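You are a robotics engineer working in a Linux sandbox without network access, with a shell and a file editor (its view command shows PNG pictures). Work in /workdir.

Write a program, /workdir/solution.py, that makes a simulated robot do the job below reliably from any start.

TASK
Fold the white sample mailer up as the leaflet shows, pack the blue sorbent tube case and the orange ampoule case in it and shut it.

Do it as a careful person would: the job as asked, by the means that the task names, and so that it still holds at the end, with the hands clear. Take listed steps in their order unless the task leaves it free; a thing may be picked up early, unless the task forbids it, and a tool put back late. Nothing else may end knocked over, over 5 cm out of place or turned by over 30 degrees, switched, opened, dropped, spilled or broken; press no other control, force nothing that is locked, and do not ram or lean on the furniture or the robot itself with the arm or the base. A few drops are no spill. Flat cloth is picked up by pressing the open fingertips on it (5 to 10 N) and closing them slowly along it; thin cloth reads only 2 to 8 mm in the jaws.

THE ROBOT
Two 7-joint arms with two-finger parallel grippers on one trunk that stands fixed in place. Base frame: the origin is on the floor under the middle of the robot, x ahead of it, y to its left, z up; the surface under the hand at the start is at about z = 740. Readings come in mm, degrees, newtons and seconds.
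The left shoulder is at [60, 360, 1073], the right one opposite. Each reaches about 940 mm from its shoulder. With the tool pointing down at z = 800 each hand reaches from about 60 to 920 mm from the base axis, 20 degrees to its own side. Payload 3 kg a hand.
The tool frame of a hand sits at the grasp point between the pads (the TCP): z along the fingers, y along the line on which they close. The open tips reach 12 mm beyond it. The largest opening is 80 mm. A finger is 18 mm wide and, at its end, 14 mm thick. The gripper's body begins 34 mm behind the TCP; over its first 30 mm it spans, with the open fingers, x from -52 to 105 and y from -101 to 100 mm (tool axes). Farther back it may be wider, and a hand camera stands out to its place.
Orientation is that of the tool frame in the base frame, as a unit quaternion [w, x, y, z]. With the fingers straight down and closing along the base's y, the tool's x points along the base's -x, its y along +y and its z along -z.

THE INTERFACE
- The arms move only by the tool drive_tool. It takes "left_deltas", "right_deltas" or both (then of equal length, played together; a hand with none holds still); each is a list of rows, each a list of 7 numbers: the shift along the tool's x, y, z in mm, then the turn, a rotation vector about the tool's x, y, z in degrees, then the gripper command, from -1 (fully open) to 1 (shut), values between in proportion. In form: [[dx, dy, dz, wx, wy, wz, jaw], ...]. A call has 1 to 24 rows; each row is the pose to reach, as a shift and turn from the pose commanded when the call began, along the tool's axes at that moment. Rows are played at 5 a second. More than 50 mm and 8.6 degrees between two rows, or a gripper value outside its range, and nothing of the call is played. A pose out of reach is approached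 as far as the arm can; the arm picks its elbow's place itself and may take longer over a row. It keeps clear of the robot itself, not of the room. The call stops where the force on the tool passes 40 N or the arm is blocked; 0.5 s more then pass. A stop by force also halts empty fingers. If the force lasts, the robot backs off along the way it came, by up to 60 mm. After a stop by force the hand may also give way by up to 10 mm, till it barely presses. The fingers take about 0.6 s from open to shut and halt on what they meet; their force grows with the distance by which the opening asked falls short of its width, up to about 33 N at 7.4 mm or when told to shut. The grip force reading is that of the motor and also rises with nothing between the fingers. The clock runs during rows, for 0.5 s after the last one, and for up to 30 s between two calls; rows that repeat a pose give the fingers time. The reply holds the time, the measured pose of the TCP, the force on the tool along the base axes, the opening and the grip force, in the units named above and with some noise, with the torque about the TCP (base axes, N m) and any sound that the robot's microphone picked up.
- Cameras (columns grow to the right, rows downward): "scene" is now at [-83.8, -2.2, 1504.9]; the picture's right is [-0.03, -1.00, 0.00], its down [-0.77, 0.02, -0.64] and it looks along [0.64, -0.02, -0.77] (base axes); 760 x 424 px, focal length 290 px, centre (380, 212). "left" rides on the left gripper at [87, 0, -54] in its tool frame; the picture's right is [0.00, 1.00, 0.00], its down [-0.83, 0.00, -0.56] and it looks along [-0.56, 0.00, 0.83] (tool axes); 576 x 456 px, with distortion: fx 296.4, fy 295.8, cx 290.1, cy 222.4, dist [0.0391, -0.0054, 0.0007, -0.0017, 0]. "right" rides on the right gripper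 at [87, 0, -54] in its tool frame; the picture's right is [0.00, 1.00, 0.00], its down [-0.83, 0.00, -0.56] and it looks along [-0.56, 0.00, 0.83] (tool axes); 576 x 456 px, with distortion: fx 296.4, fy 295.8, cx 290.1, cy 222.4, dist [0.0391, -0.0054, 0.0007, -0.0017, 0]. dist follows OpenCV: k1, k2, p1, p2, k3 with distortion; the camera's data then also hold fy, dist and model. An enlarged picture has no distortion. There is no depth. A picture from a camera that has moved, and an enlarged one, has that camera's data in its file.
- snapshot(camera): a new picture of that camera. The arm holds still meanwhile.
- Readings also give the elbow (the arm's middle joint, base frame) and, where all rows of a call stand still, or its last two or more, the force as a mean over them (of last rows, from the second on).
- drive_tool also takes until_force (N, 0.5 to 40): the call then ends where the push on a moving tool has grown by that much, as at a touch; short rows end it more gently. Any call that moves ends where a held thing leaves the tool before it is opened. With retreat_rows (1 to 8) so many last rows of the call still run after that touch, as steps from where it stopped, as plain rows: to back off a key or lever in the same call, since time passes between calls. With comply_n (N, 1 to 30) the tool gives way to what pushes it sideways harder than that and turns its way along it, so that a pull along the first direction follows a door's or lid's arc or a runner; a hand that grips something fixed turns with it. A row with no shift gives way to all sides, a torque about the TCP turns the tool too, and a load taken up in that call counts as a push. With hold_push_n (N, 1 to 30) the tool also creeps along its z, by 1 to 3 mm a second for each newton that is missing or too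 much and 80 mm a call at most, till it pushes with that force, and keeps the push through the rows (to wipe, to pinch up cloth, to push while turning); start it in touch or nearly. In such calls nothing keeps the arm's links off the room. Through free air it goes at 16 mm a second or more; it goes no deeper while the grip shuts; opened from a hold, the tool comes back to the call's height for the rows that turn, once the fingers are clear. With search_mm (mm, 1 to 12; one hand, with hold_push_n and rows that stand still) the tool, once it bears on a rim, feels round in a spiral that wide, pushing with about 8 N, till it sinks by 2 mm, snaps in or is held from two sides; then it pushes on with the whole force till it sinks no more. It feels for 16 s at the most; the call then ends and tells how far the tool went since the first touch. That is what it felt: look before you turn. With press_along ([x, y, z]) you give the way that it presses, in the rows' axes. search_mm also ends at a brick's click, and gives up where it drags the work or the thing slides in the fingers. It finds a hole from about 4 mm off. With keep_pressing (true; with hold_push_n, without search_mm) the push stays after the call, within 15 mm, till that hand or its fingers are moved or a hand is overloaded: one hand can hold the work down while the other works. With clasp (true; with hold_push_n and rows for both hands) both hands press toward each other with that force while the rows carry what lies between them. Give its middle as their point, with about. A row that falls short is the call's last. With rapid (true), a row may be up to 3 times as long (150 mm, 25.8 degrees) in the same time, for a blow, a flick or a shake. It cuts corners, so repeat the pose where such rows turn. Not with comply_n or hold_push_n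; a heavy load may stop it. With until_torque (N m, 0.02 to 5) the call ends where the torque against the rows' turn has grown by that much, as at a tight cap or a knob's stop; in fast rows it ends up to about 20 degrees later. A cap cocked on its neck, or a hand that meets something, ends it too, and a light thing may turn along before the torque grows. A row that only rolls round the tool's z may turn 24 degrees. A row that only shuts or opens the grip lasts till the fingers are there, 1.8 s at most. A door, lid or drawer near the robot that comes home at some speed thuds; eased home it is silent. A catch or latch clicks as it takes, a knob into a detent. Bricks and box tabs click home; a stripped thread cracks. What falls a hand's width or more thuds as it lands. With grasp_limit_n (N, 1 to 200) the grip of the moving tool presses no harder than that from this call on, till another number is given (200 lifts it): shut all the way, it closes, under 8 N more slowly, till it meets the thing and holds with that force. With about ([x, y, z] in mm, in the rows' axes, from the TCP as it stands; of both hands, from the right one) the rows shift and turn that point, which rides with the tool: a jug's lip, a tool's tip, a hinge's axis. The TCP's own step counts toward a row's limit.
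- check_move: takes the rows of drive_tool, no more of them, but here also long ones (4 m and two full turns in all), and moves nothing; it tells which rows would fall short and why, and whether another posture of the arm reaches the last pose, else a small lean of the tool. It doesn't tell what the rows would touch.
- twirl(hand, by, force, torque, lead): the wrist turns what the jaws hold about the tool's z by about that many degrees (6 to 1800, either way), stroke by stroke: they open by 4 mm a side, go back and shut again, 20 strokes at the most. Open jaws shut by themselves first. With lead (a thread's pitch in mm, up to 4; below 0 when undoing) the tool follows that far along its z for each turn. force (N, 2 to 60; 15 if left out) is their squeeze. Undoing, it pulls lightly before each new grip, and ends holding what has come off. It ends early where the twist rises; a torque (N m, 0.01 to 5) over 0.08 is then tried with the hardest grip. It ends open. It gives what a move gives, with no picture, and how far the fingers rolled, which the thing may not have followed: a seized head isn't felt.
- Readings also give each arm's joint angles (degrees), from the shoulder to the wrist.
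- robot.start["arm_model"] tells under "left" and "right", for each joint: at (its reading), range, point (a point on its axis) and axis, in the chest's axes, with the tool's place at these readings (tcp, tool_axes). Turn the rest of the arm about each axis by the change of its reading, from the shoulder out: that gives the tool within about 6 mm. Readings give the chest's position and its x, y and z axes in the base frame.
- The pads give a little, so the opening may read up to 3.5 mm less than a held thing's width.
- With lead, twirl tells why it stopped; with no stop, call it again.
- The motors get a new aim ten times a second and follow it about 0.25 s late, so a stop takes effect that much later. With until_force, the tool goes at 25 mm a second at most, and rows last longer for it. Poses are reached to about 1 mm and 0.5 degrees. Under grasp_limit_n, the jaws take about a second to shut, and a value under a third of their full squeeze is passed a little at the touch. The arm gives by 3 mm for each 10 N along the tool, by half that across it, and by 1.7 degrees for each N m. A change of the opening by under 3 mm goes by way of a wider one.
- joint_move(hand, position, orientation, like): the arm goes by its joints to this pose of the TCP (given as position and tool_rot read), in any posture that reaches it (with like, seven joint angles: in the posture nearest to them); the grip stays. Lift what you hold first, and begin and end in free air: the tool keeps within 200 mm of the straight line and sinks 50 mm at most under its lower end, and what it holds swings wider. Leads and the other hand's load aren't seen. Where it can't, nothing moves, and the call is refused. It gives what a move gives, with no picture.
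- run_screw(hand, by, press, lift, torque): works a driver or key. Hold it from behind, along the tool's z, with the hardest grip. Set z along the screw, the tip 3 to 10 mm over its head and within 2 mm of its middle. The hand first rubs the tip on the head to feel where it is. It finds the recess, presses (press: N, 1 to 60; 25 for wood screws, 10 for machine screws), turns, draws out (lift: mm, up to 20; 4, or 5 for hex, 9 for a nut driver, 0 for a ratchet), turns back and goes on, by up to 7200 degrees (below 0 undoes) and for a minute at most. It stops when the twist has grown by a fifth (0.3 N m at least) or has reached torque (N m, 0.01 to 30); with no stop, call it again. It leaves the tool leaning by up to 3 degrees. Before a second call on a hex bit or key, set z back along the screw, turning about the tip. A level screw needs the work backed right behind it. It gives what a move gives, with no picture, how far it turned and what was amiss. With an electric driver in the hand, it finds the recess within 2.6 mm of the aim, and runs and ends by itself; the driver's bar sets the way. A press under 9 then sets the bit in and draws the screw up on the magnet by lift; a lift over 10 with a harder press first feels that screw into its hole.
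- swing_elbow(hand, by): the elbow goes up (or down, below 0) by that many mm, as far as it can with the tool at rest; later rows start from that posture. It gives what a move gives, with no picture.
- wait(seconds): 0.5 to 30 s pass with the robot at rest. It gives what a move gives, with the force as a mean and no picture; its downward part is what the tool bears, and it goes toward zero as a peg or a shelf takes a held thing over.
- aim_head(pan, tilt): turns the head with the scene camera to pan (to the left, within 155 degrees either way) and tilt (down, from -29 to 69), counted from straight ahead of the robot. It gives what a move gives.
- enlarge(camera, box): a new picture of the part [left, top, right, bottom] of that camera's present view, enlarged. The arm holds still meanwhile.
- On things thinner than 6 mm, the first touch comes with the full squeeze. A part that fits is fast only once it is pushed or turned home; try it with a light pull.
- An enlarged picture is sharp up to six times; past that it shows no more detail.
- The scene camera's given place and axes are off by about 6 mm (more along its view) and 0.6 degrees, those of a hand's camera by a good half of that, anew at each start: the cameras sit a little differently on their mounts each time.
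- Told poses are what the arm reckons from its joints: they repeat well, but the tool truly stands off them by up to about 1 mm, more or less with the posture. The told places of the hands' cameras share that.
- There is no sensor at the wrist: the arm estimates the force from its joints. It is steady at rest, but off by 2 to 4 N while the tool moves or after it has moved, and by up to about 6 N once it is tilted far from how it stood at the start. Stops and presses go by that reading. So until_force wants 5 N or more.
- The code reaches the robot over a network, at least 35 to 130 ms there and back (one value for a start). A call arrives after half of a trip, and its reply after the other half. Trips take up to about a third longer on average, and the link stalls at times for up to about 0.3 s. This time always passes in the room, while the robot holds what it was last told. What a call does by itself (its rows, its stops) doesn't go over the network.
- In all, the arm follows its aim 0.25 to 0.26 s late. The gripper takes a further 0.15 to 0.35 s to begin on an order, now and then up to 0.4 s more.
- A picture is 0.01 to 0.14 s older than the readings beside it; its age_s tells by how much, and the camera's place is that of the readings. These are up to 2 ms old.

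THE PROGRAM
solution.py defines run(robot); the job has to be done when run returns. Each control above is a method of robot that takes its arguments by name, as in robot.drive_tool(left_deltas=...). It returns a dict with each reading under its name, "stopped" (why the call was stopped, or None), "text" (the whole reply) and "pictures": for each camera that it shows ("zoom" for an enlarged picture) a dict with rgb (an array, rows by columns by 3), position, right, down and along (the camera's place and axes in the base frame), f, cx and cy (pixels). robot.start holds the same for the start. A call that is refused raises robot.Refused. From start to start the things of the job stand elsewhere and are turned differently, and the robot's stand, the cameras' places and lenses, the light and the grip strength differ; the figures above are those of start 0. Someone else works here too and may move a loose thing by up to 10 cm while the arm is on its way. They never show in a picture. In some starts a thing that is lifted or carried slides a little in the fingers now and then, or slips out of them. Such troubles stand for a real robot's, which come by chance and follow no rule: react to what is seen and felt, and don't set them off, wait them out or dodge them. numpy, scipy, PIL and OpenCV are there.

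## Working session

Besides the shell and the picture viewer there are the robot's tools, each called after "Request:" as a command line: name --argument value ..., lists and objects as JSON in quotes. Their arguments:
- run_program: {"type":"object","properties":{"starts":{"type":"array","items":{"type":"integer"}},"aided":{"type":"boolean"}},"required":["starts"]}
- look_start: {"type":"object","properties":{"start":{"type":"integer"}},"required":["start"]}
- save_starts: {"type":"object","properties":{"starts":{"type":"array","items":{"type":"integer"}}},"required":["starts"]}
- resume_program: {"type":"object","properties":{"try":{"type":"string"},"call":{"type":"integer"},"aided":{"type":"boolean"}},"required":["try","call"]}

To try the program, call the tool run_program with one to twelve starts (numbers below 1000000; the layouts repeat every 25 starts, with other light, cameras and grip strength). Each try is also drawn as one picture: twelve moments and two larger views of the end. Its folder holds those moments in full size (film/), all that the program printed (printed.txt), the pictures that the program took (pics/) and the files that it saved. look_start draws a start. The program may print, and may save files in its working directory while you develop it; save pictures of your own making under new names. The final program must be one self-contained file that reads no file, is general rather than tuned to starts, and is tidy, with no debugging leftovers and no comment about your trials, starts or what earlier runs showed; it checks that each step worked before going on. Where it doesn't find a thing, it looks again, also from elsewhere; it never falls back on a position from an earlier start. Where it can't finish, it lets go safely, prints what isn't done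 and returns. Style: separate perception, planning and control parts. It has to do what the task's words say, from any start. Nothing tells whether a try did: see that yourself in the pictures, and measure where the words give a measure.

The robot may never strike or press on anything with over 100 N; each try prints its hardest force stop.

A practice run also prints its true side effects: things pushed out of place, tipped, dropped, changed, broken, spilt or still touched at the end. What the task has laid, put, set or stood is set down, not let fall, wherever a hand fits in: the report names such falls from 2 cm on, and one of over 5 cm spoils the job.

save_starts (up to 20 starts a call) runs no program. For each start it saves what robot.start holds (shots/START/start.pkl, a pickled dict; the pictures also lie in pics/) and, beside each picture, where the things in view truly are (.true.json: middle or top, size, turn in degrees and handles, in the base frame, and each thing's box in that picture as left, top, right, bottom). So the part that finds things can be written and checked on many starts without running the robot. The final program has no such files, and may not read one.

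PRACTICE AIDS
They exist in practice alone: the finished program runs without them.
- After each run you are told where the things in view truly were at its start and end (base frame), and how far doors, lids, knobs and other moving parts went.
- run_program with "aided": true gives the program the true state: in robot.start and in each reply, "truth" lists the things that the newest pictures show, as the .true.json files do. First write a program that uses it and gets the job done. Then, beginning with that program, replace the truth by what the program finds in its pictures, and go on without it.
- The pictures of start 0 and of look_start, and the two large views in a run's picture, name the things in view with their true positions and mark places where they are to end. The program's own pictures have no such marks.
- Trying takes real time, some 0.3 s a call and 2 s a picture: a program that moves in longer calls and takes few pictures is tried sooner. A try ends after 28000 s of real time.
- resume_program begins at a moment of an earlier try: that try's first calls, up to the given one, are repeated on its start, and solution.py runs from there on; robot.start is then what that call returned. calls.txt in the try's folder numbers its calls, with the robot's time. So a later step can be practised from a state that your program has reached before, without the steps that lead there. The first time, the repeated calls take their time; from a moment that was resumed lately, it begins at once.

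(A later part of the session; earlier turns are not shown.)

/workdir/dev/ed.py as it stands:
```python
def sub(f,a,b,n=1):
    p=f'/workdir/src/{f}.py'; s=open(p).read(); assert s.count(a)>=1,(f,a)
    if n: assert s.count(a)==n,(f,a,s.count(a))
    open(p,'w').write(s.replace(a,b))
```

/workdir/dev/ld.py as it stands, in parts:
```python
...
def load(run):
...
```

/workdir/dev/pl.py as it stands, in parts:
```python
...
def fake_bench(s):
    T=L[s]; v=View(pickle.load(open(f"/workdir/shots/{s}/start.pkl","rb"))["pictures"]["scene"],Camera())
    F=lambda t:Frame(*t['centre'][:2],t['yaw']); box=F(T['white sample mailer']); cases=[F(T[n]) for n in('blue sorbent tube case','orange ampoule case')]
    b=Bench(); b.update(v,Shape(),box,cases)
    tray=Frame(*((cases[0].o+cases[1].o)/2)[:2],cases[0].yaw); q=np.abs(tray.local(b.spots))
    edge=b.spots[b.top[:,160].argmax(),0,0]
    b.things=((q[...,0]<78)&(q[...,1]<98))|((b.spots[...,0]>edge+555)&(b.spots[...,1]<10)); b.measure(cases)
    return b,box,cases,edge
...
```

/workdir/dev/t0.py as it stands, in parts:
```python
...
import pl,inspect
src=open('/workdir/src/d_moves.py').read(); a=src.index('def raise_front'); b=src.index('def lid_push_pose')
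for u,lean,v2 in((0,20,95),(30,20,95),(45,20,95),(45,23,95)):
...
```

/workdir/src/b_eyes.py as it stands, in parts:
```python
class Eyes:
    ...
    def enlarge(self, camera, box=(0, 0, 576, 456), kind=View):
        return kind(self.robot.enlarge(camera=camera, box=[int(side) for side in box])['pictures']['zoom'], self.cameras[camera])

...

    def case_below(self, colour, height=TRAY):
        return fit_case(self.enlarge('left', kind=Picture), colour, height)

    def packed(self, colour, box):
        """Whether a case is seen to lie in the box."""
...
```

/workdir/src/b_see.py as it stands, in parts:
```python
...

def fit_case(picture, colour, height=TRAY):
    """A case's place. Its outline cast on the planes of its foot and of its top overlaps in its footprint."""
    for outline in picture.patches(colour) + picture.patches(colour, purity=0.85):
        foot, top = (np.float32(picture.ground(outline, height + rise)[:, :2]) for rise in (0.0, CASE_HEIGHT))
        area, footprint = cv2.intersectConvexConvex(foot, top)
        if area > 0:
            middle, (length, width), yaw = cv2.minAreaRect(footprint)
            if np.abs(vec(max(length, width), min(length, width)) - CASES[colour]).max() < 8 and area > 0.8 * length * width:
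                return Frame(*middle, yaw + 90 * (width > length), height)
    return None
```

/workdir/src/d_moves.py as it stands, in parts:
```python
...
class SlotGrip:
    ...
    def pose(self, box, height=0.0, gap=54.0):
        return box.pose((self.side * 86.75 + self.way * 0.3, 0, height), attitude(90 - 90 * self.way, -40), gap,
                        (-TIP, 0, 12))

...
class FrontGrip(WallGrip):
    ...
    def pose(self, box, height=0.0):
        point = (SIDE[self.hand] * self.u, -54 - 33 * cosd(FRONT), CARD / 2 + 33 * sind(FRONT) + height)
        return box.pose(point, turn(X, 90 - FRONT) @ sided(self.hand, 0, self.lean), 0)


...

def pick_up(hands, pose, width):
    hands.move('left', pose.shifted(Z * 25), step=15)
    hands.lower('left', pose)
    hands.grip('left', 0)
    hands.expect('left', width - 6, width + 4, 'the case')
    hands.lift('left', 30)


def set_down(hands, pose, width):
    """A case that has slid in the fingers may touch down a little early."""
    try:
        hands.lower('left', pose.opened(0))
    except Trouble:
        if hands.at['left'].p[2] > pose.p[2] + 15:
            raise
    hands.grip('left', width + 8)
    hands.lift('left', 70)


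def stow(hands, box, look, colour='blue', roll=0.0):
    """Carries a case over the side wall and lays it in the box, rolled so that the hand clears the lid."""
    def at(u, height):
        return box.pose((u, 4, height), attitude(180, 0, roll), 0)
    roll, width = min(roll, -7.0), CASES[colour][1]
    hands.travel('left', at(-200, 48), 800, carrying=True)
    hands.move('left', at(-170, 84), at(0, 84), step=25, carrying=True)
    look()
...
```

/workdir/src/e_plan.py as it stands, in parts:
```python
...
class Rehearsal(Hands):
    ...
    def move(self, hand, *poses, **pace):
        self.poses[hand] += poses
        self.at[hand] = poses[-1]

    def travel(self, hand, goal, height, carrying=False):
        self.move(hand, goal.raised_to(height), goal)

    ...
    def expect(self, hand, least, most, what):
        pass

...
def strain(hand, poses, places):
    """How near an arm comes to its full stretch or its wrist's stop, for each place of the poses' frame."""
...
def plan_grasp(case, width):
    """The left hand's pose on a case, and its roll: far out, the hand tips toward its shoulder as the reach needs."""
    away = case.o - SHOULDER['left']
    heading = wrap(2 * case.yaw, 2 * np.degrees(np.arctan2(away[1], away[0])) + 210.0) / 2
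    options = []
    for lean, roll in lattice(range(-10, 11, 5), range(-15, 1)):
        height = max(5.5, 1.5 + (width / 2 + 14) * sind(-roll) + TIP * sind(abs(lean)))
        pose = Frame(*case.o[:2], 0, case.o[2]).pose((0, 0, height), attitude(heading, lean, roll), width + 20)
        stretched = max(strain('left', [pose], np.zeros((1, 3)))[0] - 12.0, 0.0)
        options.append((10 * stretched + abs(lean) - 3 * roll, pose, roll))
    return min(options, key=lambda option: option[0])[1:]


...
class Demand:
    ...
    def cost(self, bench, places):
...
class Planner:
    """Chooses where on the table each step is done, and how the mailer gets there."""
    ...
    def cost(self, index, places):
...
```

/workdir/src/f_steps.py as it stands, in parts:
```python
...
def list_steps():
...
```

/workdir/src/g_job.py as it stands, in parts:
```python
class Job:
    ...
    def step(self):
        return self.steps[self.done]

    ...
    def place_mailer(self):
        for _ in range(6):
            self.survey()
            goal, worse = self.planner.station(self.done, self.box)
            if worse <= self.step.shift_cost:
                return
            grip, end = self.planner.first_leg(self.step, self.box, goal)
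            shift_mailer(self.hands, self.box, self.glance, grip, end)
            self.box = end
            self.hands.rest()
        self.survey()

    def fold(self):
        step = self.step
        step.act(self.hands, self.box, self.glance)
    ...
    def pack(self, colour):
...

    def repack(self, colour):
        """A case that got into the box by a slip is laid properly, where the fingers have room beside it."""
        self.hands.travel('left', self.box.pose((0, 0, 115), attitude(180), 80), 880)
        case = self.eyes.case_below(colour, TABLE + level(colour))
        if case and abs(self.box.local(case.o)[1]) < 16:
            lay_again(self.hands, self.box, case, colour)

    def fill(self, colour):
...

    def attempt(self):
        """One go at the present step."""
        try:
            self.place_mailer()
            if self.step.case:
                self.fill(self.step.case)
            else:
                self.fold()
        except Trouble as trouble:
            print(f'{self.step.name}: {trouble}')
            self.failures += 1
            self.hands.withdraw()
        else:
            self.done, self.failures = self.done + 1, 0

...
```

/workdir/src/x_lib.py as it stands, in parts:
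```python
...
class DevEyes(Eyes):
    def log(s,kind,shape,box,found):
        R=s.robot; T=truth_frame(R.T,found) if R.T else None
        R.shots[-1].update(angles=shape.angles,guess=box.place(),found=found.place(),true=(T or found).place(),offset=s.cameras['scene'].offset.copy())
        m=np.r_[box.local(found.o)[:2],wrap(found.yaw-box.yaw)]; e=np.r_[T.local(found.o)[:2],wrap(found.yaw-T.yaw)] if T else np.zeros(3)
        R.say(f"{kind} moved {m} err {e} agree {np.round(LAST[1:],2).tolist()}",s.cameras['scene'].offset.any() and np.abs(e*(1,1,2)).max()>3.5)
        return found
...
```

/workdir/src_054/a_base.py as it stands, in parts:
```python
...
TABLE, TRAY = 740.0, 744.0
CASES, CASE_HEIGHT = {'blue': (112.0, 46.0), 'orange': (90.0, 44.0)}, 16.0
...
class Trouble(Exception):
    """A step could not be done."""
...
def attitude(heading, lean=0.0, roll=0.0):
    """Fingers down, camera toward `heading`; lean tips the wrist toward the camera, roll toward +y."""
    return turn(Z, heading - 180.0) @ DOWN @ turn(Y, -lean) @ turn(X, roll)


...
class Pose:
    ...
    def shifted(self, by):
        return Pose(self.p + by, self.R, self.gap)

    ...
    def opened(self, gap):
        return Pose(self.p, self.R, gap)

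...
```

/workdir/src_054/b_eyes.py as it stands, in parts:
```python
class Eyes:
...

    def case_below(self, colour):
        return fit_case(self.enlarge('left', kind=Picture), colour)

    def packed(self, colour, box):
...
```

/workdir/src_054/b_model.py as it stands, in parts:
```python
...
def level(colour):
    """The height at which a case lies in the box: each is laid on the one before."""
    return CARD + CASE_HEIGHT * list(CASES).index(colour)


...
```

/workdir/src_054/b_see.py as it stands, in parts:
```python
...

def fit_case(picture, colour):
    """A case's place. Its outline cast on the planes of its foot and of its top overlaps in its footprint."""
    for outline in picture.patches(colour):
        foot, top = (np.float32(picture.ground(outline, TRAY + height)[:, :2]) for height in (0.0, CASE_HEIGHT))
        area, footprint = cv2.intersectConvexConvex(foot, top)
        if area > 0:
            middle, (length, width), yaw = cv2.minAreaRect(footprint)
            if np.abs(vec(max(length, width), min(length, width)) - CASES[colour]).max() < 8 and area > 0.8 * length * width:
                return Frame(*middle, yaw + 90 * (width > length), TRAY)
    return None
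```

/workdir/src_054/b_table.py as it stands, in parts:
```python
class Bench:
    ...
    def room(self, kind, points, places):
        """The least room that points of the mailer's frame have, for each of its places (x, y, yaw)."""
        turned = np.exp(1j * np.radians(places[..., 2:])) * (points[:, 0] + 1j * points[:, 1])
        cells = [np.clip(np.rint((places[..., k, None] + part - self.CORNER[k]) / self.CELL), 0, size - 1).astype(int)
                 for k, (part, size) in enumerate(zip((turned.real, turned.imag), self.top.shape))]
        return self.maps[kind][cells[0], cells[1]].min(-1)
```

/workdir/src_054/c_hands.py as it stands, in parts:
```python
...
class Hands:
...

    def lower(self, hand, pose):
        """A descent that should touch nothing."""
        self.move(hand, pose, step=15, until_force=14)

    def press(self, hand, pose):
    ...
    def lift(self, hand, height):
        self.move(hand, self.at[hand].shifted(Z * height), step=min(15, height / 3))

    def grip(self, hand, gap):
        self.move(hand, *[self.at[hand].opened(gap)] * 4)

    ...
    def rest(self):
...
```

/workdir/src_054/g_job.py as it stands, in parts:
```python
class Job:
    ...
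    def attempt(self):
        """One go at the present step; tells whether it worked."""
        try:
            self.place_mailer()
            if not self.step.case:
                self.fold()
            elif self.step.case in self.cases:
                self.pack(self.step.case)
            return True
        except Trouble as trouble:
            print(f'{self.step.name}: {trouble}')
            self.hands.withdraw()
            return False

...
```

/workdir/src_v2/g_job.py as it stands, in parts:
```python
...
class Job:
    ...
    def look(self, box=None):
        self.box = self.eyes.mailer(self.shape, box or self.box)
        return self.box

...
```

Request:
resume_program --try "054_start66" --call 408 --aided true

```text
start 66: the program ran to its end; ended at 867 s after 15 calls; force stops 0; side effects: ampoule case was dropped, not set down; orange ampoule case was let fall 5 cm into its place; picture: runs/057_start66/film.png
truly, at the start (base frame, mm): white sample mailer middle [607.0, -187.0, 741.0], turned 161.0 degrees; blue sorbent tube case middle [688.0, 91.0, 752.0], turned -83.0 degrees; white sample mailer inside top [605.0, -191.0, 743.0], turned 161.0 degrees; orange ampoule case middle [604.0, 81.0, 752.0], turned -83.0 degrees; grey post tray middle [646.0, 86.0, 744.0], turned -83.0 degrees; white sample mailer right lid wing middle [455.0, -311.0, 741.0], turned to 0.0 degrees (shut 90.0, open 0.0); white sample mailer lid middle [553.0, -344.0, 741.0], turned to -0.0 degrees (shut 90.0, open 0.0); white sample mailer right back ear middle [473.0, -228.0, 741.0], turned to 0.0 degrees (shut 90.0, open 0.0); white sample mailer tuck flap middle [528.0, -418.0, 741.0], turned to -0.0 degrees (shut 90.0, open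 0.0); white sample mailer back wall middle [580.0, -266.0, 741.0], turned to -0.0 degrees (shut 90.0, open 0.0); white sample mailer right front ear middle [525.0, -73.0, 741.0], turned to -0.0 degrees (shut 90.0, open 0.0); white sample mailer left lid wing middle [651.0, -377.0, 741.0], turned to 0.0 degrees (shut 90.0, open 0.0); white sample mailer right outer wall middle [490.0, -147.0, 741.0], turned to -0.0 degrees (shut 90.0, open 0.0); white sample mailer front wall middle [633.0, -108.0, 741.0], turned to 0.0 degrees (shut 90.0, open 0.0); white sample mailer right wall top middle [459.0, -137.0, 741.0], turned to 0.0 degrees (shut 90.0, open 0.0); white sample mailer left back ear middle [688.0, -301.0, 741.0], turned to 0.0 degrees (shut 90.0, open 0.0)
truly, at the end (base frame, mm): white sample mailer middle [578.0, -139.0, 741.0], turned -90.0 degrees; blue sorbent tube case middle [583.0, -138.0, 751.0], turned -90.0 degrees; white sample mailer inside top [582.0, -139.0, 743.0], turned -90.0 degrees; orange ampoule case middle [578.0, -137.0, 767.0], turned -90.0 degrees; white sample mailer right wall top middle [578.0, -230.0, 801.0], turned to 87.1 degrees (shut 90.0, open 0.0); white sample mailer right front ear middle [546.0, -230.0, 771.0], turned to 89.4 degrees (shut 90.0, open 0.0); white sample mailer right outer wall middle [578.0, -233.0, 771.0], turned to 89.5 degrees (shut 90.0, open 0.0); white sample mailer right inner wall middle [578.0, -226.0, 772.0], turned to 92.2 degrees (shut 90.0, open 0.0); white sample mailer right back ear middle [611.0, -230.0, 772.0], turned to 89.4 degrees (shut 90.0, open 0.0); white sample mailer right lid wing middle [681.0, -218.0, 838.0], turned to 98.6 degrees (shut 90.0, open 0.0); grey post tray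 middle [646.0, 86.0, 744.0], turned -83.0 degrees; white sample mailer front wall middle [523.0, -139.0, 771.0], turned to 87.7 degrees (shut 90.0, open 0.0)
truly, parts that move: white sample mailer right lid wing turns from 90 (shut) to 0 (open) degrees: 0 at the start, 0 to 98.7 on the way, 98.6 at the end; white sample mailer lid turns from 90 (shut) to 0 (open) degrees: -0 at the start, -64.7 to -0 on the way, -64.7 at the end; white sample mailer right back ear turns from 90 (shut) to 0 (open) degrees: 0 at the start, 0 to 89.4 on the way, 89.4 at the end; white sample mailer tuck flap turns from 90 (shut) to 0 (open) degrees: -0 at the start, -0 to -0 on the way, -0 at the end; white sample mailer back wall turns from 90 (shut) to 0 (open) degrees: -0 at the start, -0 to 83.8 on the way, 83.8 at the end; white sample mailer right front ear turns from 90 (shut) to 0 (open) degrees: -0 at the start, -0 to 89.4 on the way, 89.4 at the end; white sample mailer left lid wing turns from 90 (shut) to 0 (open) degrees: 0 at the start, 0 to 97 on the way, 97 at the end; white sample mailer right outer wall turns from 90 (shut) to 0 (open) degrees: -0 at the start, -0 to 89.5 on the way, 89.5 at the end
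```

```bash
cd /workdir && cat > dev/sl.py <<'E'
exec(open('/workdir/dev/ld.py').read())
for d in sorted(glob.glob(f'/workdir/runs/{sys.argv[1]}_*')):
    D=pickle.load(open(d+'/log.pkl','rb')); t=d[-11:]
    for s in D['shots']:
        r=s['reply']
        if s['tag'].endswith('case') and r and 35<r['left_finger_gap']<48 and r['left_position'][2]<860:
            for k,c in s['truth'].items():
                if k.startswith(s['tag'].split()[0]):
                    w,x,y,z=r['left_tool_rot']; R=Rotation.from_quat([x,y,z,w]).as_matrix(); q=(np.array(c['centre'])-r['left_position'])@R
                    t+=f" | {k[:4]} {q} size{c.get('size')} {({a:b for a,b in c.items() if a in('tilt','roll','pitch')})}"
    print(t)
E
python3 dev/sl.py '05[14]' | cut -c1-200
```

```text
051_start50 | blue [-2.4  0.5  9.7] size[112.0, 46.0, 16.0] {'tilt': 7} | oran [-3.  -0.1 10.1] size[90.0, 44.0, 16.0] {'tilt': 7}
051_start51 | blue [-0.3  0.2  9.2] size[112.0, 46.0, 16.0] {'tilt': 7} | oran [-0.   0.7 10.2] size[90.0, 44.0, 16.0] {'tilt': 7}
051_start52 | blue [ 4.3  0.8 11. ] size[112.0, 46.0, 16.0] {'tilt': 0} | oran [ 2.8  0.3 10.4] size[90.0, 44.0, 16.0] {'tilt': 7} | oran [34.6  1.2 -0.8] size[90.0, 44.0, 16.0] {'tilt': 6} | oran [ -
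051_start53
051_start54 | blue [-3.5  0.8 10. ] size[112.0, 46.0, 16.0] {'tilt': 7} | oran [-3.9  1.2  9.8] size[90.0, 44.0, 16.0] {'tilt': 7}
051_start55 | blue [-0.3 -0.3 10.9] size[112.0, 46.0, 16.0] {'tilt': 7} | oran [-0.5 -0.4  9.7] size[90.0, 44.0, 16.0] {'tilt': 7}
051_start57
051_start58
054_start56 | blue [-2.9 -0.7  9.1] size[112.0, 46.0, 16.0] {'tilt': 7} | oran [-2.5 -0.7  9. ] size[90.0, 44.0, 16.0] {'tilt': 7}
054_start59 | blue [-27.5 271.9 124.5] size[112.0, 46.0, 16.0] {'tilt': 0} | blue [ 0.9 -0.4  9.3] size[112.0, 46.0, 16.0] {'tilt': 7} | oran [ 0.5 -0.3  9. ] size[90.0, 44.0, 16.0] {'tilt': 7}
054_start61
054_start62 | blue [-1.  -0.7  9.5] size[112.0, 46.0, 16.0] {'tilt': 7} | oran [-1.2  0.4 10.5] size[90.0, 44.0, 16.0] {'tilt': 7}
054_start64 | blue [ 3.1 -0.1  9.6] size[112.0, 46.0, 16.0] {'tilt': 7} | oran [ 3.   0.3 14.1] size[90.0, 44.0, 16.0] {'tilt': 7}
054_start66 | blue [-69.5 259.6 143.9] size[112.0, 46.0, 16.0] {'tilt': 0} | blue [ 0.7 -0.   9.2] size[112.0, 46.0, 16.0] {'tilt': 7}
054_start67 | blue [1.4 0.6 9.7] size[112.0, 46.0, 16.0] {'tilt': 7} | oran [ 0.1  0.6 10.1] size[90.0, 44.0, 16.0] {'tilt': 7}
054_start69 | blue [-0.3  0.2 10. ] size[112.0, 46.0, 16.0] {'tilt': 7} | oran [-0.2 -0.6  9.9] size[90.0, 44.0, 16.0] {'tilt': 7}
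054_start70 | blue [ 2.8 -0.6  9.6] size[112.0, 46.0, 16.0] {'tilt': 7} | oran [2.4 0.2 9.6] size[90.0, 44.0, 16.0] {'tilt': 7}
054_start71 | blue [-0.2  0.6  9.7] size[112.0, 46.0, 16.0] {'tilt': 4} | oran [-0.8  0.6 10. ] size[90.0, 44.0, 16.0] {'tilt': 7}
054_start72 | blue [ 3.1 -0.5 10.2] size[112.0, 46.0, 16.0] {'tilt': 7} | oran [ 2.  -0.4  9.5] size[90.0, 44.0, 16.0] {'tilt': 7}
054_start83 | blue [ 1.2 -0.3  9.6] size[112.0, 46.0, 16.0] {'tilt': 7} | oran [ 1.1  0.6 10.4] size[90.0, 44.0, 16.0] {'tilt': 7}
```

```bash
cd /workdir && python3 - <<'E'
exec(open('/workdir/dev/ed.py').read())
s=open('/workdir/src/d_moves.py').read(); a=s.index('def pick_up')
s=s[:a]+'''def pick_up(hands, pose, width):
    hands.move('left', pose.shifted(Z * 25), step=15)
    hands.lower('left', pose, slack=6)
    hands.grip('left', 0)
    hands.expect('left', width - 6, width + 4, 'the case')
    hands.lift('left', 30)


def set_down(hands, pose, width):
    """A case that has slid in the fingers may touch down a little early."""
    hands.lower('left', pose.opened(0), slack=15)
    hands.grip('left', width + 8)
    hands.lift('left', 70)


def stow(hands, box, look, colour='blue', roll=0.0):
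    """Carries a case over the side wall and lays it in the box, rolled so that the hand clears the lid."""
    def at(u, height):
        return box.pose((u, 4, height), attitude(180, 0, roll), 0)
    roll, width = min(roll, -7.0), CASES[colour][1]
    hands.travel('left', at(-200, 42), 785, carrying=True)
    look()
    hands.expect('left', width - 6, width + 4, 'the case')
    hands.move('left', at(-170, 82), at(-10, 82), at(0, 52), step=33, carrying=True)
    set_down(hands, at(0, max(18 - 0.7 * roll, level(colour) + 8)), width)
'''
open('/workdir/src/d_moves.py','w').write(s)
sub('c_hands','''    def lower(self, hand, pose):
        """A descent that should touch nothing."""
        self.move(hand, pose, step=15, until_force=14)
''','''    def lower(self, hand, pose, slack=0.0):
        """A descent that should touch nothing, unless within `slack` of its end."""
        try:
            self.move(hand, pose, step=15, until_force=14)
        except Trouble:
            if np.linalg.norm(self.at[hand].p - pose.p) > slack:
                raise
''')
sub('e_plan',"height = max(5.5, 1.5 + (width","height = max(3.0, 1.5 + (width")
s=open('/workdir/src/g_job.py').read(); a=s.index('\n    def repack'); b=s.index('    def attempt')
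s=s[:a]+'''        self.hands.rest()
        if not self.eyes.packed(colour, self.box):
            raise Trouble('the case is not seen in the box')

'''+s[b:]
open('/workdir/src/g_job.py','w').write(s)
sub('g_job','''            if self.step.case:
                self.fill(self.step.case)
            else:
                self.fold()
''','''            if not self.step.case:
                self.fold()
            elif self.step.case in self.cases:
                self.pack(self.step.case)
''')
sub('b_eyes','''    def case_below(self, colour, height=TRAY):
        return fit_case(self.enlarge('left', kind=Picture), colour, height)
''','''    def case_below(self, colour):
        return fit_case(self.enlarge('left', kind=Picture), colour)
''')
sub('b_see','''def fit_case(picture, colour, height=TRAY):''','''def fit_case(picture, colour):''')
sub('b_see','''height + rise)[:, :2]) for rise in''','''TRAY + height)[:, :2]) for height in''')
sub('b_see',"(width > length), height)","(width > length), TRAY)")
E
cat > dev/t1.py <<'E'
import sys; sys.path.insert(0,'/workdir/dev')
from pl import *
P=Planner(list_steps(),None); b,box,cases,edge=fake_bench(11); P.bench=b
for k in range(12):
    c=P.cost(k,P.places); D=P.demands[k]; t=f'{k} '
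    for i in np.argsort(c)[:3]:
        p=P.places[i][None]; t+=f" {p[0].astype(int).tolist()} {c[i]:.1f}"
    print(t)
for k in (2,3,4,5):
  for p in ((500,-380,-90),(500,-360,-90),(520,-380,-90),(480,-360,-90),(520,-360,-80),(500,-340,-80)):
    D=P.demands[k]; p=np.array([p],float)
    print(k,p,P.cost(k,p),' '.join(f'{n}{b.room(m,pts,p)[0]:.0f}' for n,m,pts in(('tr','tray',D.low),('ta','tall',D.high),('e','edge',D.borne),('o','edge',D.flat))),''.join(f' {h[0]}{strain(h,q,p)[0]:.1f}' for h,q in D.poses.items()))
E
python3 dev/t1.py
```

```text
0  [580, -300, -180] 2.0 [600, -300, -170] 2.2 [560, -300, -180] 2.7
1  [640, -200, -170] 2.0 [620, -220, -180] 2.8 [620, -220, -170] 4.4
2  [520, -360, -80] 2.0 [500, -380, -90] 2.6 [780, -60, -90] 3.2
3  [660, -300, -100] 1.0 [640, -320, -100] 1.0 [680, -280, -100] 1.0
4  [660, -300, -100] 1.0 [640, -320, -100] 1.0 [680, -280, -100] 1.0
5  [780, 0, -80] 4.0 [780, -20, -80] 4.1 [780, 20, -90] 4.2
6  [600, -260, -90] 0.1 [600, -280, -90] 0.3 [580, -280, -90] 0.3
7  [600, -260, -90] 0.1 [620, -260, -90] 0.2 [580, -260, -90] 0.2
8  [600, -260, -90] 0.1 [620, -260, -90] 0.2 [580, -260, -90] 0.2
9  [520, -260, -90] 1.0 [540, -260, -100] 1.2 [540, -260, -90] 1.2
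10  [520, -260, -90] 1.0 [540, -260, -100] 1.2 [540, -260, -90] 1.2
11  [580, -260, -90] 0.7 [560, -260, -90] 0.7 [600, -260, -90] 0.8
2 [[ 500. -380.  -90.]] [2.6] tr26 ta345 e10 o10  l0.3 r0.0
2 [[ 500. -360.  -90.]] [3.3] tr10 ta345 e10 o10  l0.0 r0.0
2 [[ 520. -380.  -90.]] [4.7] tr22 ta325 e30 o30  l3.0 r0.0
2 [[ 480. -360.  -90.]] [11.8] tr24 ta365 e-10 o-10  l0.0 r0.0
2 [[ 520. -360.  -80.]] [2.] tr20 ta355 e15 o0  l0.3 r0.0
2 [[ 500. -340.  -80.]] [7.7] tr19 ta375 e-5 o-25  l0.4 r0.0
3 [[ 500. -380.  -90.]] [2.3] tr26 ta333 e10 o10  l0.0 r0.0
3 [[ 500. -360.  -90.]] [3.3] tr10 ta345 e10 o10  l0.0 r0.0
3 [[ 520. -380.  -90.]] [1.7] tr22 ta325 e30 o30  l0.0 r0.0
3 [[ 480. -360.  -90.]] [11.8] tr24 ta335 e-10 o-10  l0.0 r0.0
3 [[ 520. -360.  -80.]] [1.7] tr20 ta290 e15 o0  l0.0 r0.0
3 [[ 500. -340.  -80.]] [7.4] tr19 ta310 e-5 o-25  l0.0 r0.0
4 [[ 500. -380.  -90.]] [2.4] tr26 ta317 e10 o10  l0.0 r0.0
4 [[ 500. -360.  -90.]] [3.3] tr10 ta330 e10 o10  l0.0 r0.0
4 [[ 520. -380.  -90.]] [1.7] tr22 ta333 e30 o30  l0.0 r0.0
4 [[ 480. -360.  -90.]] [11.9] tr24 ta315 e-10 o-10  l0.0 r0.0
4 [[ 520. -360.  -80.]] [1000.] tr20 ta300 e15 o0  l0.0 r0.0
4 [[ 500. -340.  -80.]] [1000.] tr19 ta320 e-5 o-25  l0.0 r0.0
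5 [[ 500. -380.  -90.]] [19.1] tr26 ta385 e10 o10  l16.7 r0.0
5 [[ 500. -360.  -90.]] [5.9] tr10 ta385 e10 o10  l2.7 r0.0
5 [[ 520. -380.  -90.]] [39.3] tr22 ta365 e30 o30  l37.5 r0.0
5 [[ 480. -360.  -90.]] [12.2] tr24 ta405 e-10 o-10  l0.3 r0.0
5 [[ 520. -360.  -80.]] [1000.] tr20 ta375 e15 o0  l6.2 r0.0
5 [[ 500. -340.  -80.]] [1000.] tr19 ta395 e-5 o-25  l1.0 r0.0
```

```bash
cd /workdir && ls && wc -l src/* && cat mk.sh && cat src/e_plan.py
```

```text
dev
last.sh
mk.sh
mont.py
ov.png
pics
runs
shots
show.py
solution.py
src
src_051
src_054
src_mech0
src_old1
src_v2
start0
tops.png
v.png
v2.png
vis.py
  127 src/a_base.py
  111 src/b_eyes.py
   68 src/b_model.py
  199 src/b_see.py
   52 src/b_table.py
  174 src/c_hands.py
  467 src/d_moves.py
  166 src/e_plan.py
   36 src/f_steps.py
  111 src/g_job.py
   12 src/h_run.py
    6 src/x_dev.py
   32 src/x_e1.py
   17 src/x_e2.py
   15 src/x_e3.py
   66 src/x_lib.py
   13 src/x_res.py
   16 src/x_tmp.py
 1688 total
#!/bin/bash
cd /workdir/src; cat a_base.py b_model.py b_see.py b_table.py b_eyes.py c_hands.py d_moves.py e_plan.py f_steps.py g_job.py ${2-x_lib.py} ${1:-x_dev.py} > ../solution.py; python3 -c "import ast;ast.parse(open('/workdir/solution.py').read())"


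# ---------------------------------------------------------------- planning

ORIGIN = Frame(0, 0, 0)
TRAY_HEIGHT = 23.0
SHIFT_COST = 1.5


class Rehearsal(Hands):
    """Notes the poses that a step goes through, and moves nothing."""

    def __init__(self):
        self.at, self.poses, self.clicks = dict(REST), {hand: [] for hand in HANDS}, 0

    def move(self, hand, *poses, **pace):
        self.poses[hand] += poses
        self.at[hand] = poses[-1]

    def travel(self, hand, goal, height, carrying=False):
        self.move(hand, goal.raised_to(height), goal)

    def lag(self, hand):
        return np.full(3, np.nan)

    def expect(self, hand, least, most, what):
        pass

    def expect_click(self, before):
        pass

    def wait(self, seconds):
        pass


def excess(amount, scale):
    """A cost that is nothing within a limit, 1 at `scale` beyond it, and steep from there."""
    return (np.maximum(amount, 0.0) / scale) ** 3


def strain(hand, poses, places):
    """How near an arm comes to its full stretch or its wrist's stop, for each place of the poses' frame."""
    rows = np.array([np.r_[pose.p - HAND_LENGTH * pose.R[:, 2], pose.R.T.ravel()] for pose in poses])
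    rows = rows[np.unique(np.rint(rows / ([25] * 3 + [0.3] * 9)), axis=0, return_index=True)[1]]
    wrist, x, y, z = rows.reshape(-1, 4, 3).transpose(1, 0, 2)
    shoulder = (complex(*SHOULDER[hand][:2]) - places[..., 0] - 1j * places[..., 1]) * np.exp(-1j * np.radians(places[..., 2]))
    wrist = wrist - np.stack([shoulder.real, shoulder.imag, np.full(shoulder.shape, SHOULDER[hand][2])], -1)[..., None, :]
    forearm = unit(unit(wrist * (1, 1, 0)) - 0.6 * Z)
    across = forearm - z * np.sum(forearm * z, -1, keepdims=True)
    span = np.linalg.norm(wrist - 88.0 * unit(across), axis=-1)
    twist = wrap(SIDE[hand] * np.degrees(np.arctan2(np.sum(across * y, -1), -np.sum(across * x, -1))) + 45.0)
    twist *= np.linalg.norm(across, axis=-1) > 0.5
    return excess(span.max(-1) - 680.0, 14.0) + excess(np.abs(twist).max(-1) - 130.0, 15.0)


def plan_grasp(case, width):
    """The left hand's pose on a case, and its roll: far out, the hand tips toward its shoulder as the reach needs."""
    away = case.o - SHOULDER['left']
    heading = wrap(2 * case.yaw, 2 * np.degrees(np.arctan2(away[1], away[0])) + 210.0) / 2
    options = []
    for lean, roll in lattice(range(-10, 11, 5), range(-15, 1)):
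        height = max(3.0, 1.5 + (width / 2 + 14) * sind(-roll) + TIP * sind(abs(lean)))
        pose = Frame(*case.o[:2], 0, case.o[2]).pose((0, 0, height), attitude(heading, lean, roll), width + 20)
        stretched = max(strain('left', [pose], np.zeros((1, 3)))[0] - 12.0, 0.0)
        options.append((10 * stretched + abs(lean) - 3 * roll, pose, roll))
    return min(options, key=lambda option: option[0])[1:]


def crowded(cases):
    """Whether a finger beside one case would come down on the other."""
    for colour, neighbour in permutations(cases, 2):
        beside = CASES[colour][1] / 2 + np.arange(5, 32, 2)
        fingers = cases[neighbour].local(cases[colour].world(lattice([-13, 0, 13], np.r_[beside, -beside], [0])))
        if (np.abs(fingers[:, :2]) < np.array(CASES[neighbour]) / 2).all(1).any():
            return True
    return False


def plan_parting(cases, bench):
    """The pose on the case that has more of the tray behind it, and its way from the other."""
    options = []
    for case, neighbour in permutations(cases.values(), 2):
        apart = case.local(neighbour.o)[1]
        goal, behind = (case.moved(v=-np.sign(apart) * way) for way in (np.clip(83 - abs(apart), 12, 40), 50))
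        grasp, roll = min((plan_grasp(place, 0.0) for place in (case, goal)), key=lambda plan: plan[1])
        pose = ORIGIN.pose(case.o - ORIGIN.o + Z * (CASE_HEIGHT + 14 * sind(-roll)), grasp.R, 0)
        options.append((bench.room('tray', behind.o[None], np.zeros(3)), pose, goal.o - case.o))
    return min(options, key=lambda option: option[0])[1:]


def thinned(points, spacing=12.0):
    return points[np.unique(np.rint(points[:, :2] / spacing), axis=0, return_index=True)[1]]


class Demand:
    """The room that the mailer and the hands at work on it need, in the mailer's frame."""

    def __init__(self, shape, poses=None, spare=0.0, from_cases=0.0):
        self.spare, self.from_cases = spare, from_cases
        self.poses = {hand: rows for hand, rows in (poses or {}).items() if rows}
        card = np.vstack([shape.rim[::3], *shape.corners.values()])
        hands = [pose.points() - ORIGIN.o for rows in self.poses.values() for pose in rows]
        points = np.vstack([card, *hands])
        self.flat, self.low = thinned(card[card[:, 2] < 2 * CARD], 30.0), thinned(points[points[:, 2] < TRAY_HEIGHT])
        self.high = points[cv2.convexHull(np.float32(points[:, :2]), returnPoints=False).ravel()]
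        self.high = np.vstack([self.high, (self.high + np.roll(self.high, 1, 0)) / 2])
        self.borne = thinned(np.vstack([shape.corners['floor'], points[points[:, 2] < -3.0]]))

    def cost(self, bench, places):
        return (excess(25.0 + self.spare - bench.room('tray', self.low, places), 14.0)
                + excess(self.from_cases - bench.room('case', self.low, places), 14.0)
                + excess(40.0 - bench.room('tall', self.high, places), 20.0)
                + excess(20.0 - bench.room('edge', self.borne, places), 14.0)
                + excess(-20.0 - bench.room('edge', self.flat, places), 70.0)
                + sum(strain(hand, poses, places) for hand, poses in self.poses.items()))


class Planner:
    """Chooses where on the table each step is done, and how the mailer gets there."""

    def __init__(self, steps, bench):
        self.steps, self.bench, self.demands, self.costs = steps, bench, [], None
        for step in steps:
            rehearsal = Rehearsal()
            step.act(rehearsal, ORIGIN, lambda: None)
            self.demands.append(Demand(step.before, rehearsal.poses, from_cases=125.0 if step.case else 0.0))
        self.places = lattice(np.arange(480, 781, 20), np.arange(-400, 21, 20), np.arange(-230, -49, 10))

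    def cost(self, index, places):
        step, (x, y) = self.steps[index], (places[:, :2] - SHOULDER['left'][:2]).T
        off, slant = places - step.station, wrap(places[:, 2] - np.degrees(np.arctan2(y, x)))
        off[:, 2] = wrap(off[:, 2])
        cost = np.sum((off / (120.0, 160.0, 25.0)) ** 2, 1) + excess(slant - step.most_slant, 4.0)
        near = cost < 8.0
        cost[near] += self.demands[index].cost(self.bench, places[near])
        return np.where(near, cost, 1e3)

    def station(self, index, box):
        """The best place for a step, with the later ones in mind, and how much worse the present place is."""
        if self.costs is None:
            self.costs = [self.cost(k, self.places) for k in range(len(self.steps))]
        ahead = np.zeros(len(self.places) + 1)
        for k in range(len(self.steps) - 1, index - 1, -1):
            total = np.r_[self.costs[k], self.cost(k, box.place()[None])] + ahead
            ahead = np.minimum(total, total.min() + self.steps[k].shift_cost)
        best = total[:-1].argmin()
        return Frame(*self.places[best]), total[-1] - total[best]

    def first_leg(self, step, box, goal):
        """The grip and the end of a straight shift: to the goal, or to a place from which the way is better."""
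        start, end, demand = box.place(), goal.place(), Demand(step.before, spare=8.0)
        end[2] = wrap(end[2], start[2])
        sideways = np.arange(-120, 121, 30)
        stops = np.vstack([start + (end - start) * part + lattice(sideways, sideways, [-15, 0, 15]) for part in (0.1, 0.5, 0.9)])

        def legs(a, b):
            way = a[..., None, :] + (b - a)[..., None, :] * np.linspace(0, 1, 12)[:, None]
            strains = np.array([strain(grip.hand, [grip.pose(ORIGIN), grip.pose(ORIGIN, 150)], way).max(-1)
                                for grip in step.grips])
            length = np.linalg.norm((b - a) * (1, 1, 3), axis=-1)
            return demand.cost(self.bench, way[..., 1:, :]).max(-1) + strains.min(0) + length / 300.0, strains.argmin(0)
        (direct, grip), (first, grips), (second, _) = legs(start, end), legs(start, stops), legs(stops, end)
        best = np.argmin(first + second)
        if direct <= first[best] + second[best] + 1.0:
            return step.grips[grip], Frame(*end)
        return step.grips[grips[best]], Frame(*stops[best])
```

```bash
cd /workdir && cat dev/pl.py dev/t1.py dev/one.py && cat src/g_job.py src/h_run.py
```

```text
import sys,pickle,glob,time,json
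exec(''.join(open(f'/workdir/src/{n}.py').read() for n in('a_base','b_model','b_see','b_table','c_hands','d_moves','e_plan','f_steps')))
from PIL import Image
from lay import L
np.set_printoptions(precision=1,suppress=True,linewidth=200)
def fake_bench(s):
    T=L[s]; v=View(pickle.load(open(f"/workdir/shots/{s}/start.pkl","rb"))["pictures"]["scene"],Camera())
    F=lambda t:Frame(*t['centre'][:2],t['yaw']); box=F(T['white sample mailer']); cases=[F(T[n]) for n in('blue sorbent tube case','orange ampoule case')]
    b=Bench(); b.update(v,Shape(),box,cases)
    tray=Frame(*((cases[0].o+cases[1].o)/2)[:2],cases[0].yaw); q=np.abs(tray.local(b.spots))
    edge=b.spots[b.top[:,160].argmax(),0,0]
    b.things=((q[...,0]<78)&(q[...,1]<98))|((b.spots[...,0]>edge+555)&(b.spots[...,1]<10)); b.measure(cases)
    return b,box,cases,edge
def plan(s,P=None,show=False):
    b,box,cases,edge=fake_bench(s); P.bench=b; P.costs=None; out=f'{s} edge {edge:.0f} {box.place().round()}'; track=[]
    for k,st in enumerate(P.steps):
        for _ in range(4):
            goal,worse=P.station(k,box)
            if worse<=st.shift_cost: break
            g,end=P.first_leg(st,box,goal)
            way=np.array([box.toward(end,t).place() for t in np.linspace(0,1,12)])
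            out+=f' |{k}{g.hand[0]}>{tuple(int(v) for v in end.place())} c{Demand(st.before).cost(b,way[1:]).max():.0f} s{strain(g.hand,[g.pose(ORIGIN),g.pose(ORIGIN,150)],way).max():.0f}'
            track.append((k,g,box,end)); box=end
        c=P.demands[k].cost(b,box.place()[None])[0]; track.append((k,None,box,box))
        if c>1:
            D=P.demands[k]; p=box.place()[None]
            out+=f' [{k}:{c:.0f} '+' '.join(f'{n}{b.room(m,pts,p)[0]:.0f}' for n,m,pts,lim in(('tr','tray',D.low,12),('ta','tall',D.high,22),('e','edge',D.borne,8),('o','edge',D.flat,-80)) if b.room(m,pts,p)[0]<lim)+''.join(f' {h[0]}{strain(h,q,p)[0]:.0f}' for h,q in D.poses.items() if strain(h,q,p)[0]>.7)+']'
    return out,track,cases
if __name__=='__main__':
    t=time.time(); P=Planner(list_steps(),None); print(time.time()-t)
    for s in (list(map(int,sys.argv[1:])) or range(25)):
        print(plan(s,P)[0].replace(', ',','))
    print(time.time()-t)
import sys; sys.path.insert(0,'/workdir/dev')
from pl import *
P=Planner(list_steps(),None); b,box,cases,edge=fake_bench(11); P.bench=b
for k in range(12):
    c=P.cost(k,P.places); D=P.demands[k]; t=f'{k} '
    for i in np.argsort(c)[:3]:
        p=P.places[i][None]; t+=f" {p[0].astype(int).tolist()} {c[i]:.1f}"
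    print(t)
for k in (2,3,4,5):
  for p in ((500,-380,-90),(500,-360,-90),(520,-380,-90),(480,-360,-90),(520,-360,-80),(500,-340,-80)):
    D=P.demands[k]; p=np.array([p],float)
    print(k,p,P.cost(k,p),' '.join(f'{n}{b.room(m,pts,p)[0]:.0f}' for n,m,pts in(('tr','tray',D.low),('ta','tall',D.high),('e','edge',D.borne),('o','edge',D.flat))),''.join(f' {h[0]}{strain(h,q,p)[0]:.1f}' for h,q in D.poses.items()))
# one.py STEP x y yaw : dry run of a step at a station, printing joints per call
import sys; sys.path.insert(0,'/workdir/dev')
import dry,geo
from pl import *
class F2(dry.Fake):
    loud=False
    def joint_move(s,hand,position,orientation,like):
        s.q[hand]=geo.ARM[hand].ik(np.array(position),DOWN,like)[0]; return s.reply()
    def drive_tool(s,**kw):
        r=super().drive_tool(**kw)
        if s.loud and s.B is not None: print(s.calls,*[f"{h[0]}{s.B.local(s.P[h][0]+12*s.P[h][1][:,2])} q{np.round(s.q[h]).astype(int)}" for h in s.q if h+'_deltas' in kw])
        return r
class H2(Hands):
    def lag(s,h): return np.full(3,np.nan)
    def expect(s,*a): pass
    def expect_click(s,*a): pass
    def _note(s,r): s.reply=r; s.clicks+=1
STEPS=list_steps()
def one(k,place,loud=False):
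    r=F2(); H=H2(r); H.rest(); r.worst={}; r.B=Frame(*place); r.loud=loud
    STEPS[k].act(H,r.B,lambda:None); return r
if __name__=='__main__':
    r=one(int(sys.argv[1]),list(map(float,sys.argv[2:5])),True); print(r.worst)


class Job:
    """Goes through the steps: places the mailer for each, does it, checks it and tries again if need be."""

    def __init__(self, hands, eyes):
        self.hands, self.eyes = hands, eyes
        self.steps, self.bench = list_steps(), Bench()
        self.planner = Planner(self.steps, self.bench)
        self.done, self.failures, self.box, self.cases = 0, 0, None, None

    @property
    def step(self):
        return self.steps[self.done]

    def glance(self):
        self.eyes.glance(self.step.before, self.box)

    def survey(self):
        """Finds the mailer, the cases that are still to be packed and the free room on the table."""
        self.box = self.eyes.mailer(self.step.before, self.box)
        view = self.eyes.overview()
        if self.cases is None or self.step.case:
            loose = [step.case for step in self.steps[self.done:] if step.case]
            if self.step.case and self.eyes.packed(self.step.case, self.box):
                loose.remove(self.step.case)
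            self.cases = {colour: self.eyes.case(colour, view) for colour in loose}
        if self.step.case or not self.failures:
            self.bench.update(view, self.step.before, self.box, self.cases.values())
        self.planner.costs = None

    def place_mailer(self):
        for _ in range(6):
            self.survey()
            goal, worse = self.planner.station(self.done, self.box)
            if worse <= self.step.shift_cost:
                return
            grip, end = self.planner.first_leg(self.step, self.box, goal)
            shift_mailer(self.hands, self.box, self.glance, grip, end)
            self.box = end
            self.hands.rest()
        self.survey()

    def fold(self):
        step = self.step
        step.act(self.hands, self.box, self.glance)
        self.hands.rest()
        self.box = self.eyes.mailer(step.after, self.box)
        view = self.eyes.close_up(self.box, step.before, step.after)
        if view.change(step.before, step.after, self.box, self.bench.free_spots()) < 0.6:
            raise Trouble('the fold is not seen')
        if step.act is shut_lid and not self.eyes.shut(step.after, self.box):
            raise Trouble('the lid is not seen shut with its flap inside')

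    def part_cases(self):
        for _ in range(3):
            if crowded(self.cases):
                slide_case(self.hands, *plan_parting(self.cases, self.bench))
                self.hands.rest()
                self.survey()

    def hover(self, colour):
        """Goes over a case, and after it if it has moved; returns its place as both cameras see it."""
        case = self.cases[colour]
        for _ in range(3):
            self.hands.travel('left', plan_grasp(case, CASES[colour][1])[0].shifted(Z * 70).opened(80), 880)
            seen = self.eyes.case_below(colour) or case
            if np.linalg.norm(seen.o - case.o) < 18 and abs(wrap(2 * (seen.yaw - case.yaw))) < 8:
                self.cases[colour] = Frame(*(case.o + seen.o)[:2] / 2, seen.yaw, TRAY)
                return self.cases[colour]
            case = seen
        raise Trouble('the case does not keep its place')

    def pack(self, colour):
        self.part_cases()
        width = CASES[colour][1]
        pose, roll = plan_grasp(self.hover(colour), width)
        try:
            pick_up(self.hands, pose, width)
            stow(self.hands, self.box, self.glance, colour, roll)
        except Trouble:
            if self.hands.at['left'].gap == 0 and self.hands.holds('left', width - 6, width + 4):
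                self.hands.travel('left', pose.shifted(Z * 20).opened(0), 835, carrying=True)
                set_down(self.hands, pose, width)
            raise
        self.hands.rest()
        if not self.eyes.packed(colour, self.box):
            raise Trouble('the case is not seen in the box')

    def attempt(self):
        """One go at the present step."""
        try:
            self.place_mailer()
            if not self.step.case:
                self.fold()
            elif self.step.case in self.cases:
                self.pack(self.step.case)
        except Trouble as trouble:
            print(f'{self.step.name}: {trouble}')
            self.failures += 1
            self.hands.withdraw()
        else:
            self.done, self.failures = self.done + 1, 0

    def run(self):
        self.hands.rest()
        self.box = self.eyes.find_blank()
        while self.done < len(self.steps):
            if self.failures == 5:
                raise Trouble(f'the {self.step.name} failed five times')
            self.attempt()


def run(robot):
    hands = Hands(robot)
    job = Job(hands, Eyes(robot, hands))
    try:
        job.run()
        print('The mailer is folded, packed and shut.')
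    except (Trouble, robot.Refused) as trouble:
        with suppress(Trouble, robot.Refused):
            hands.withdraw()
        print(f'Stopped: {trouble}. Not done: ' + ', '.join(step.name for step in job.steps[job.done:]))
```

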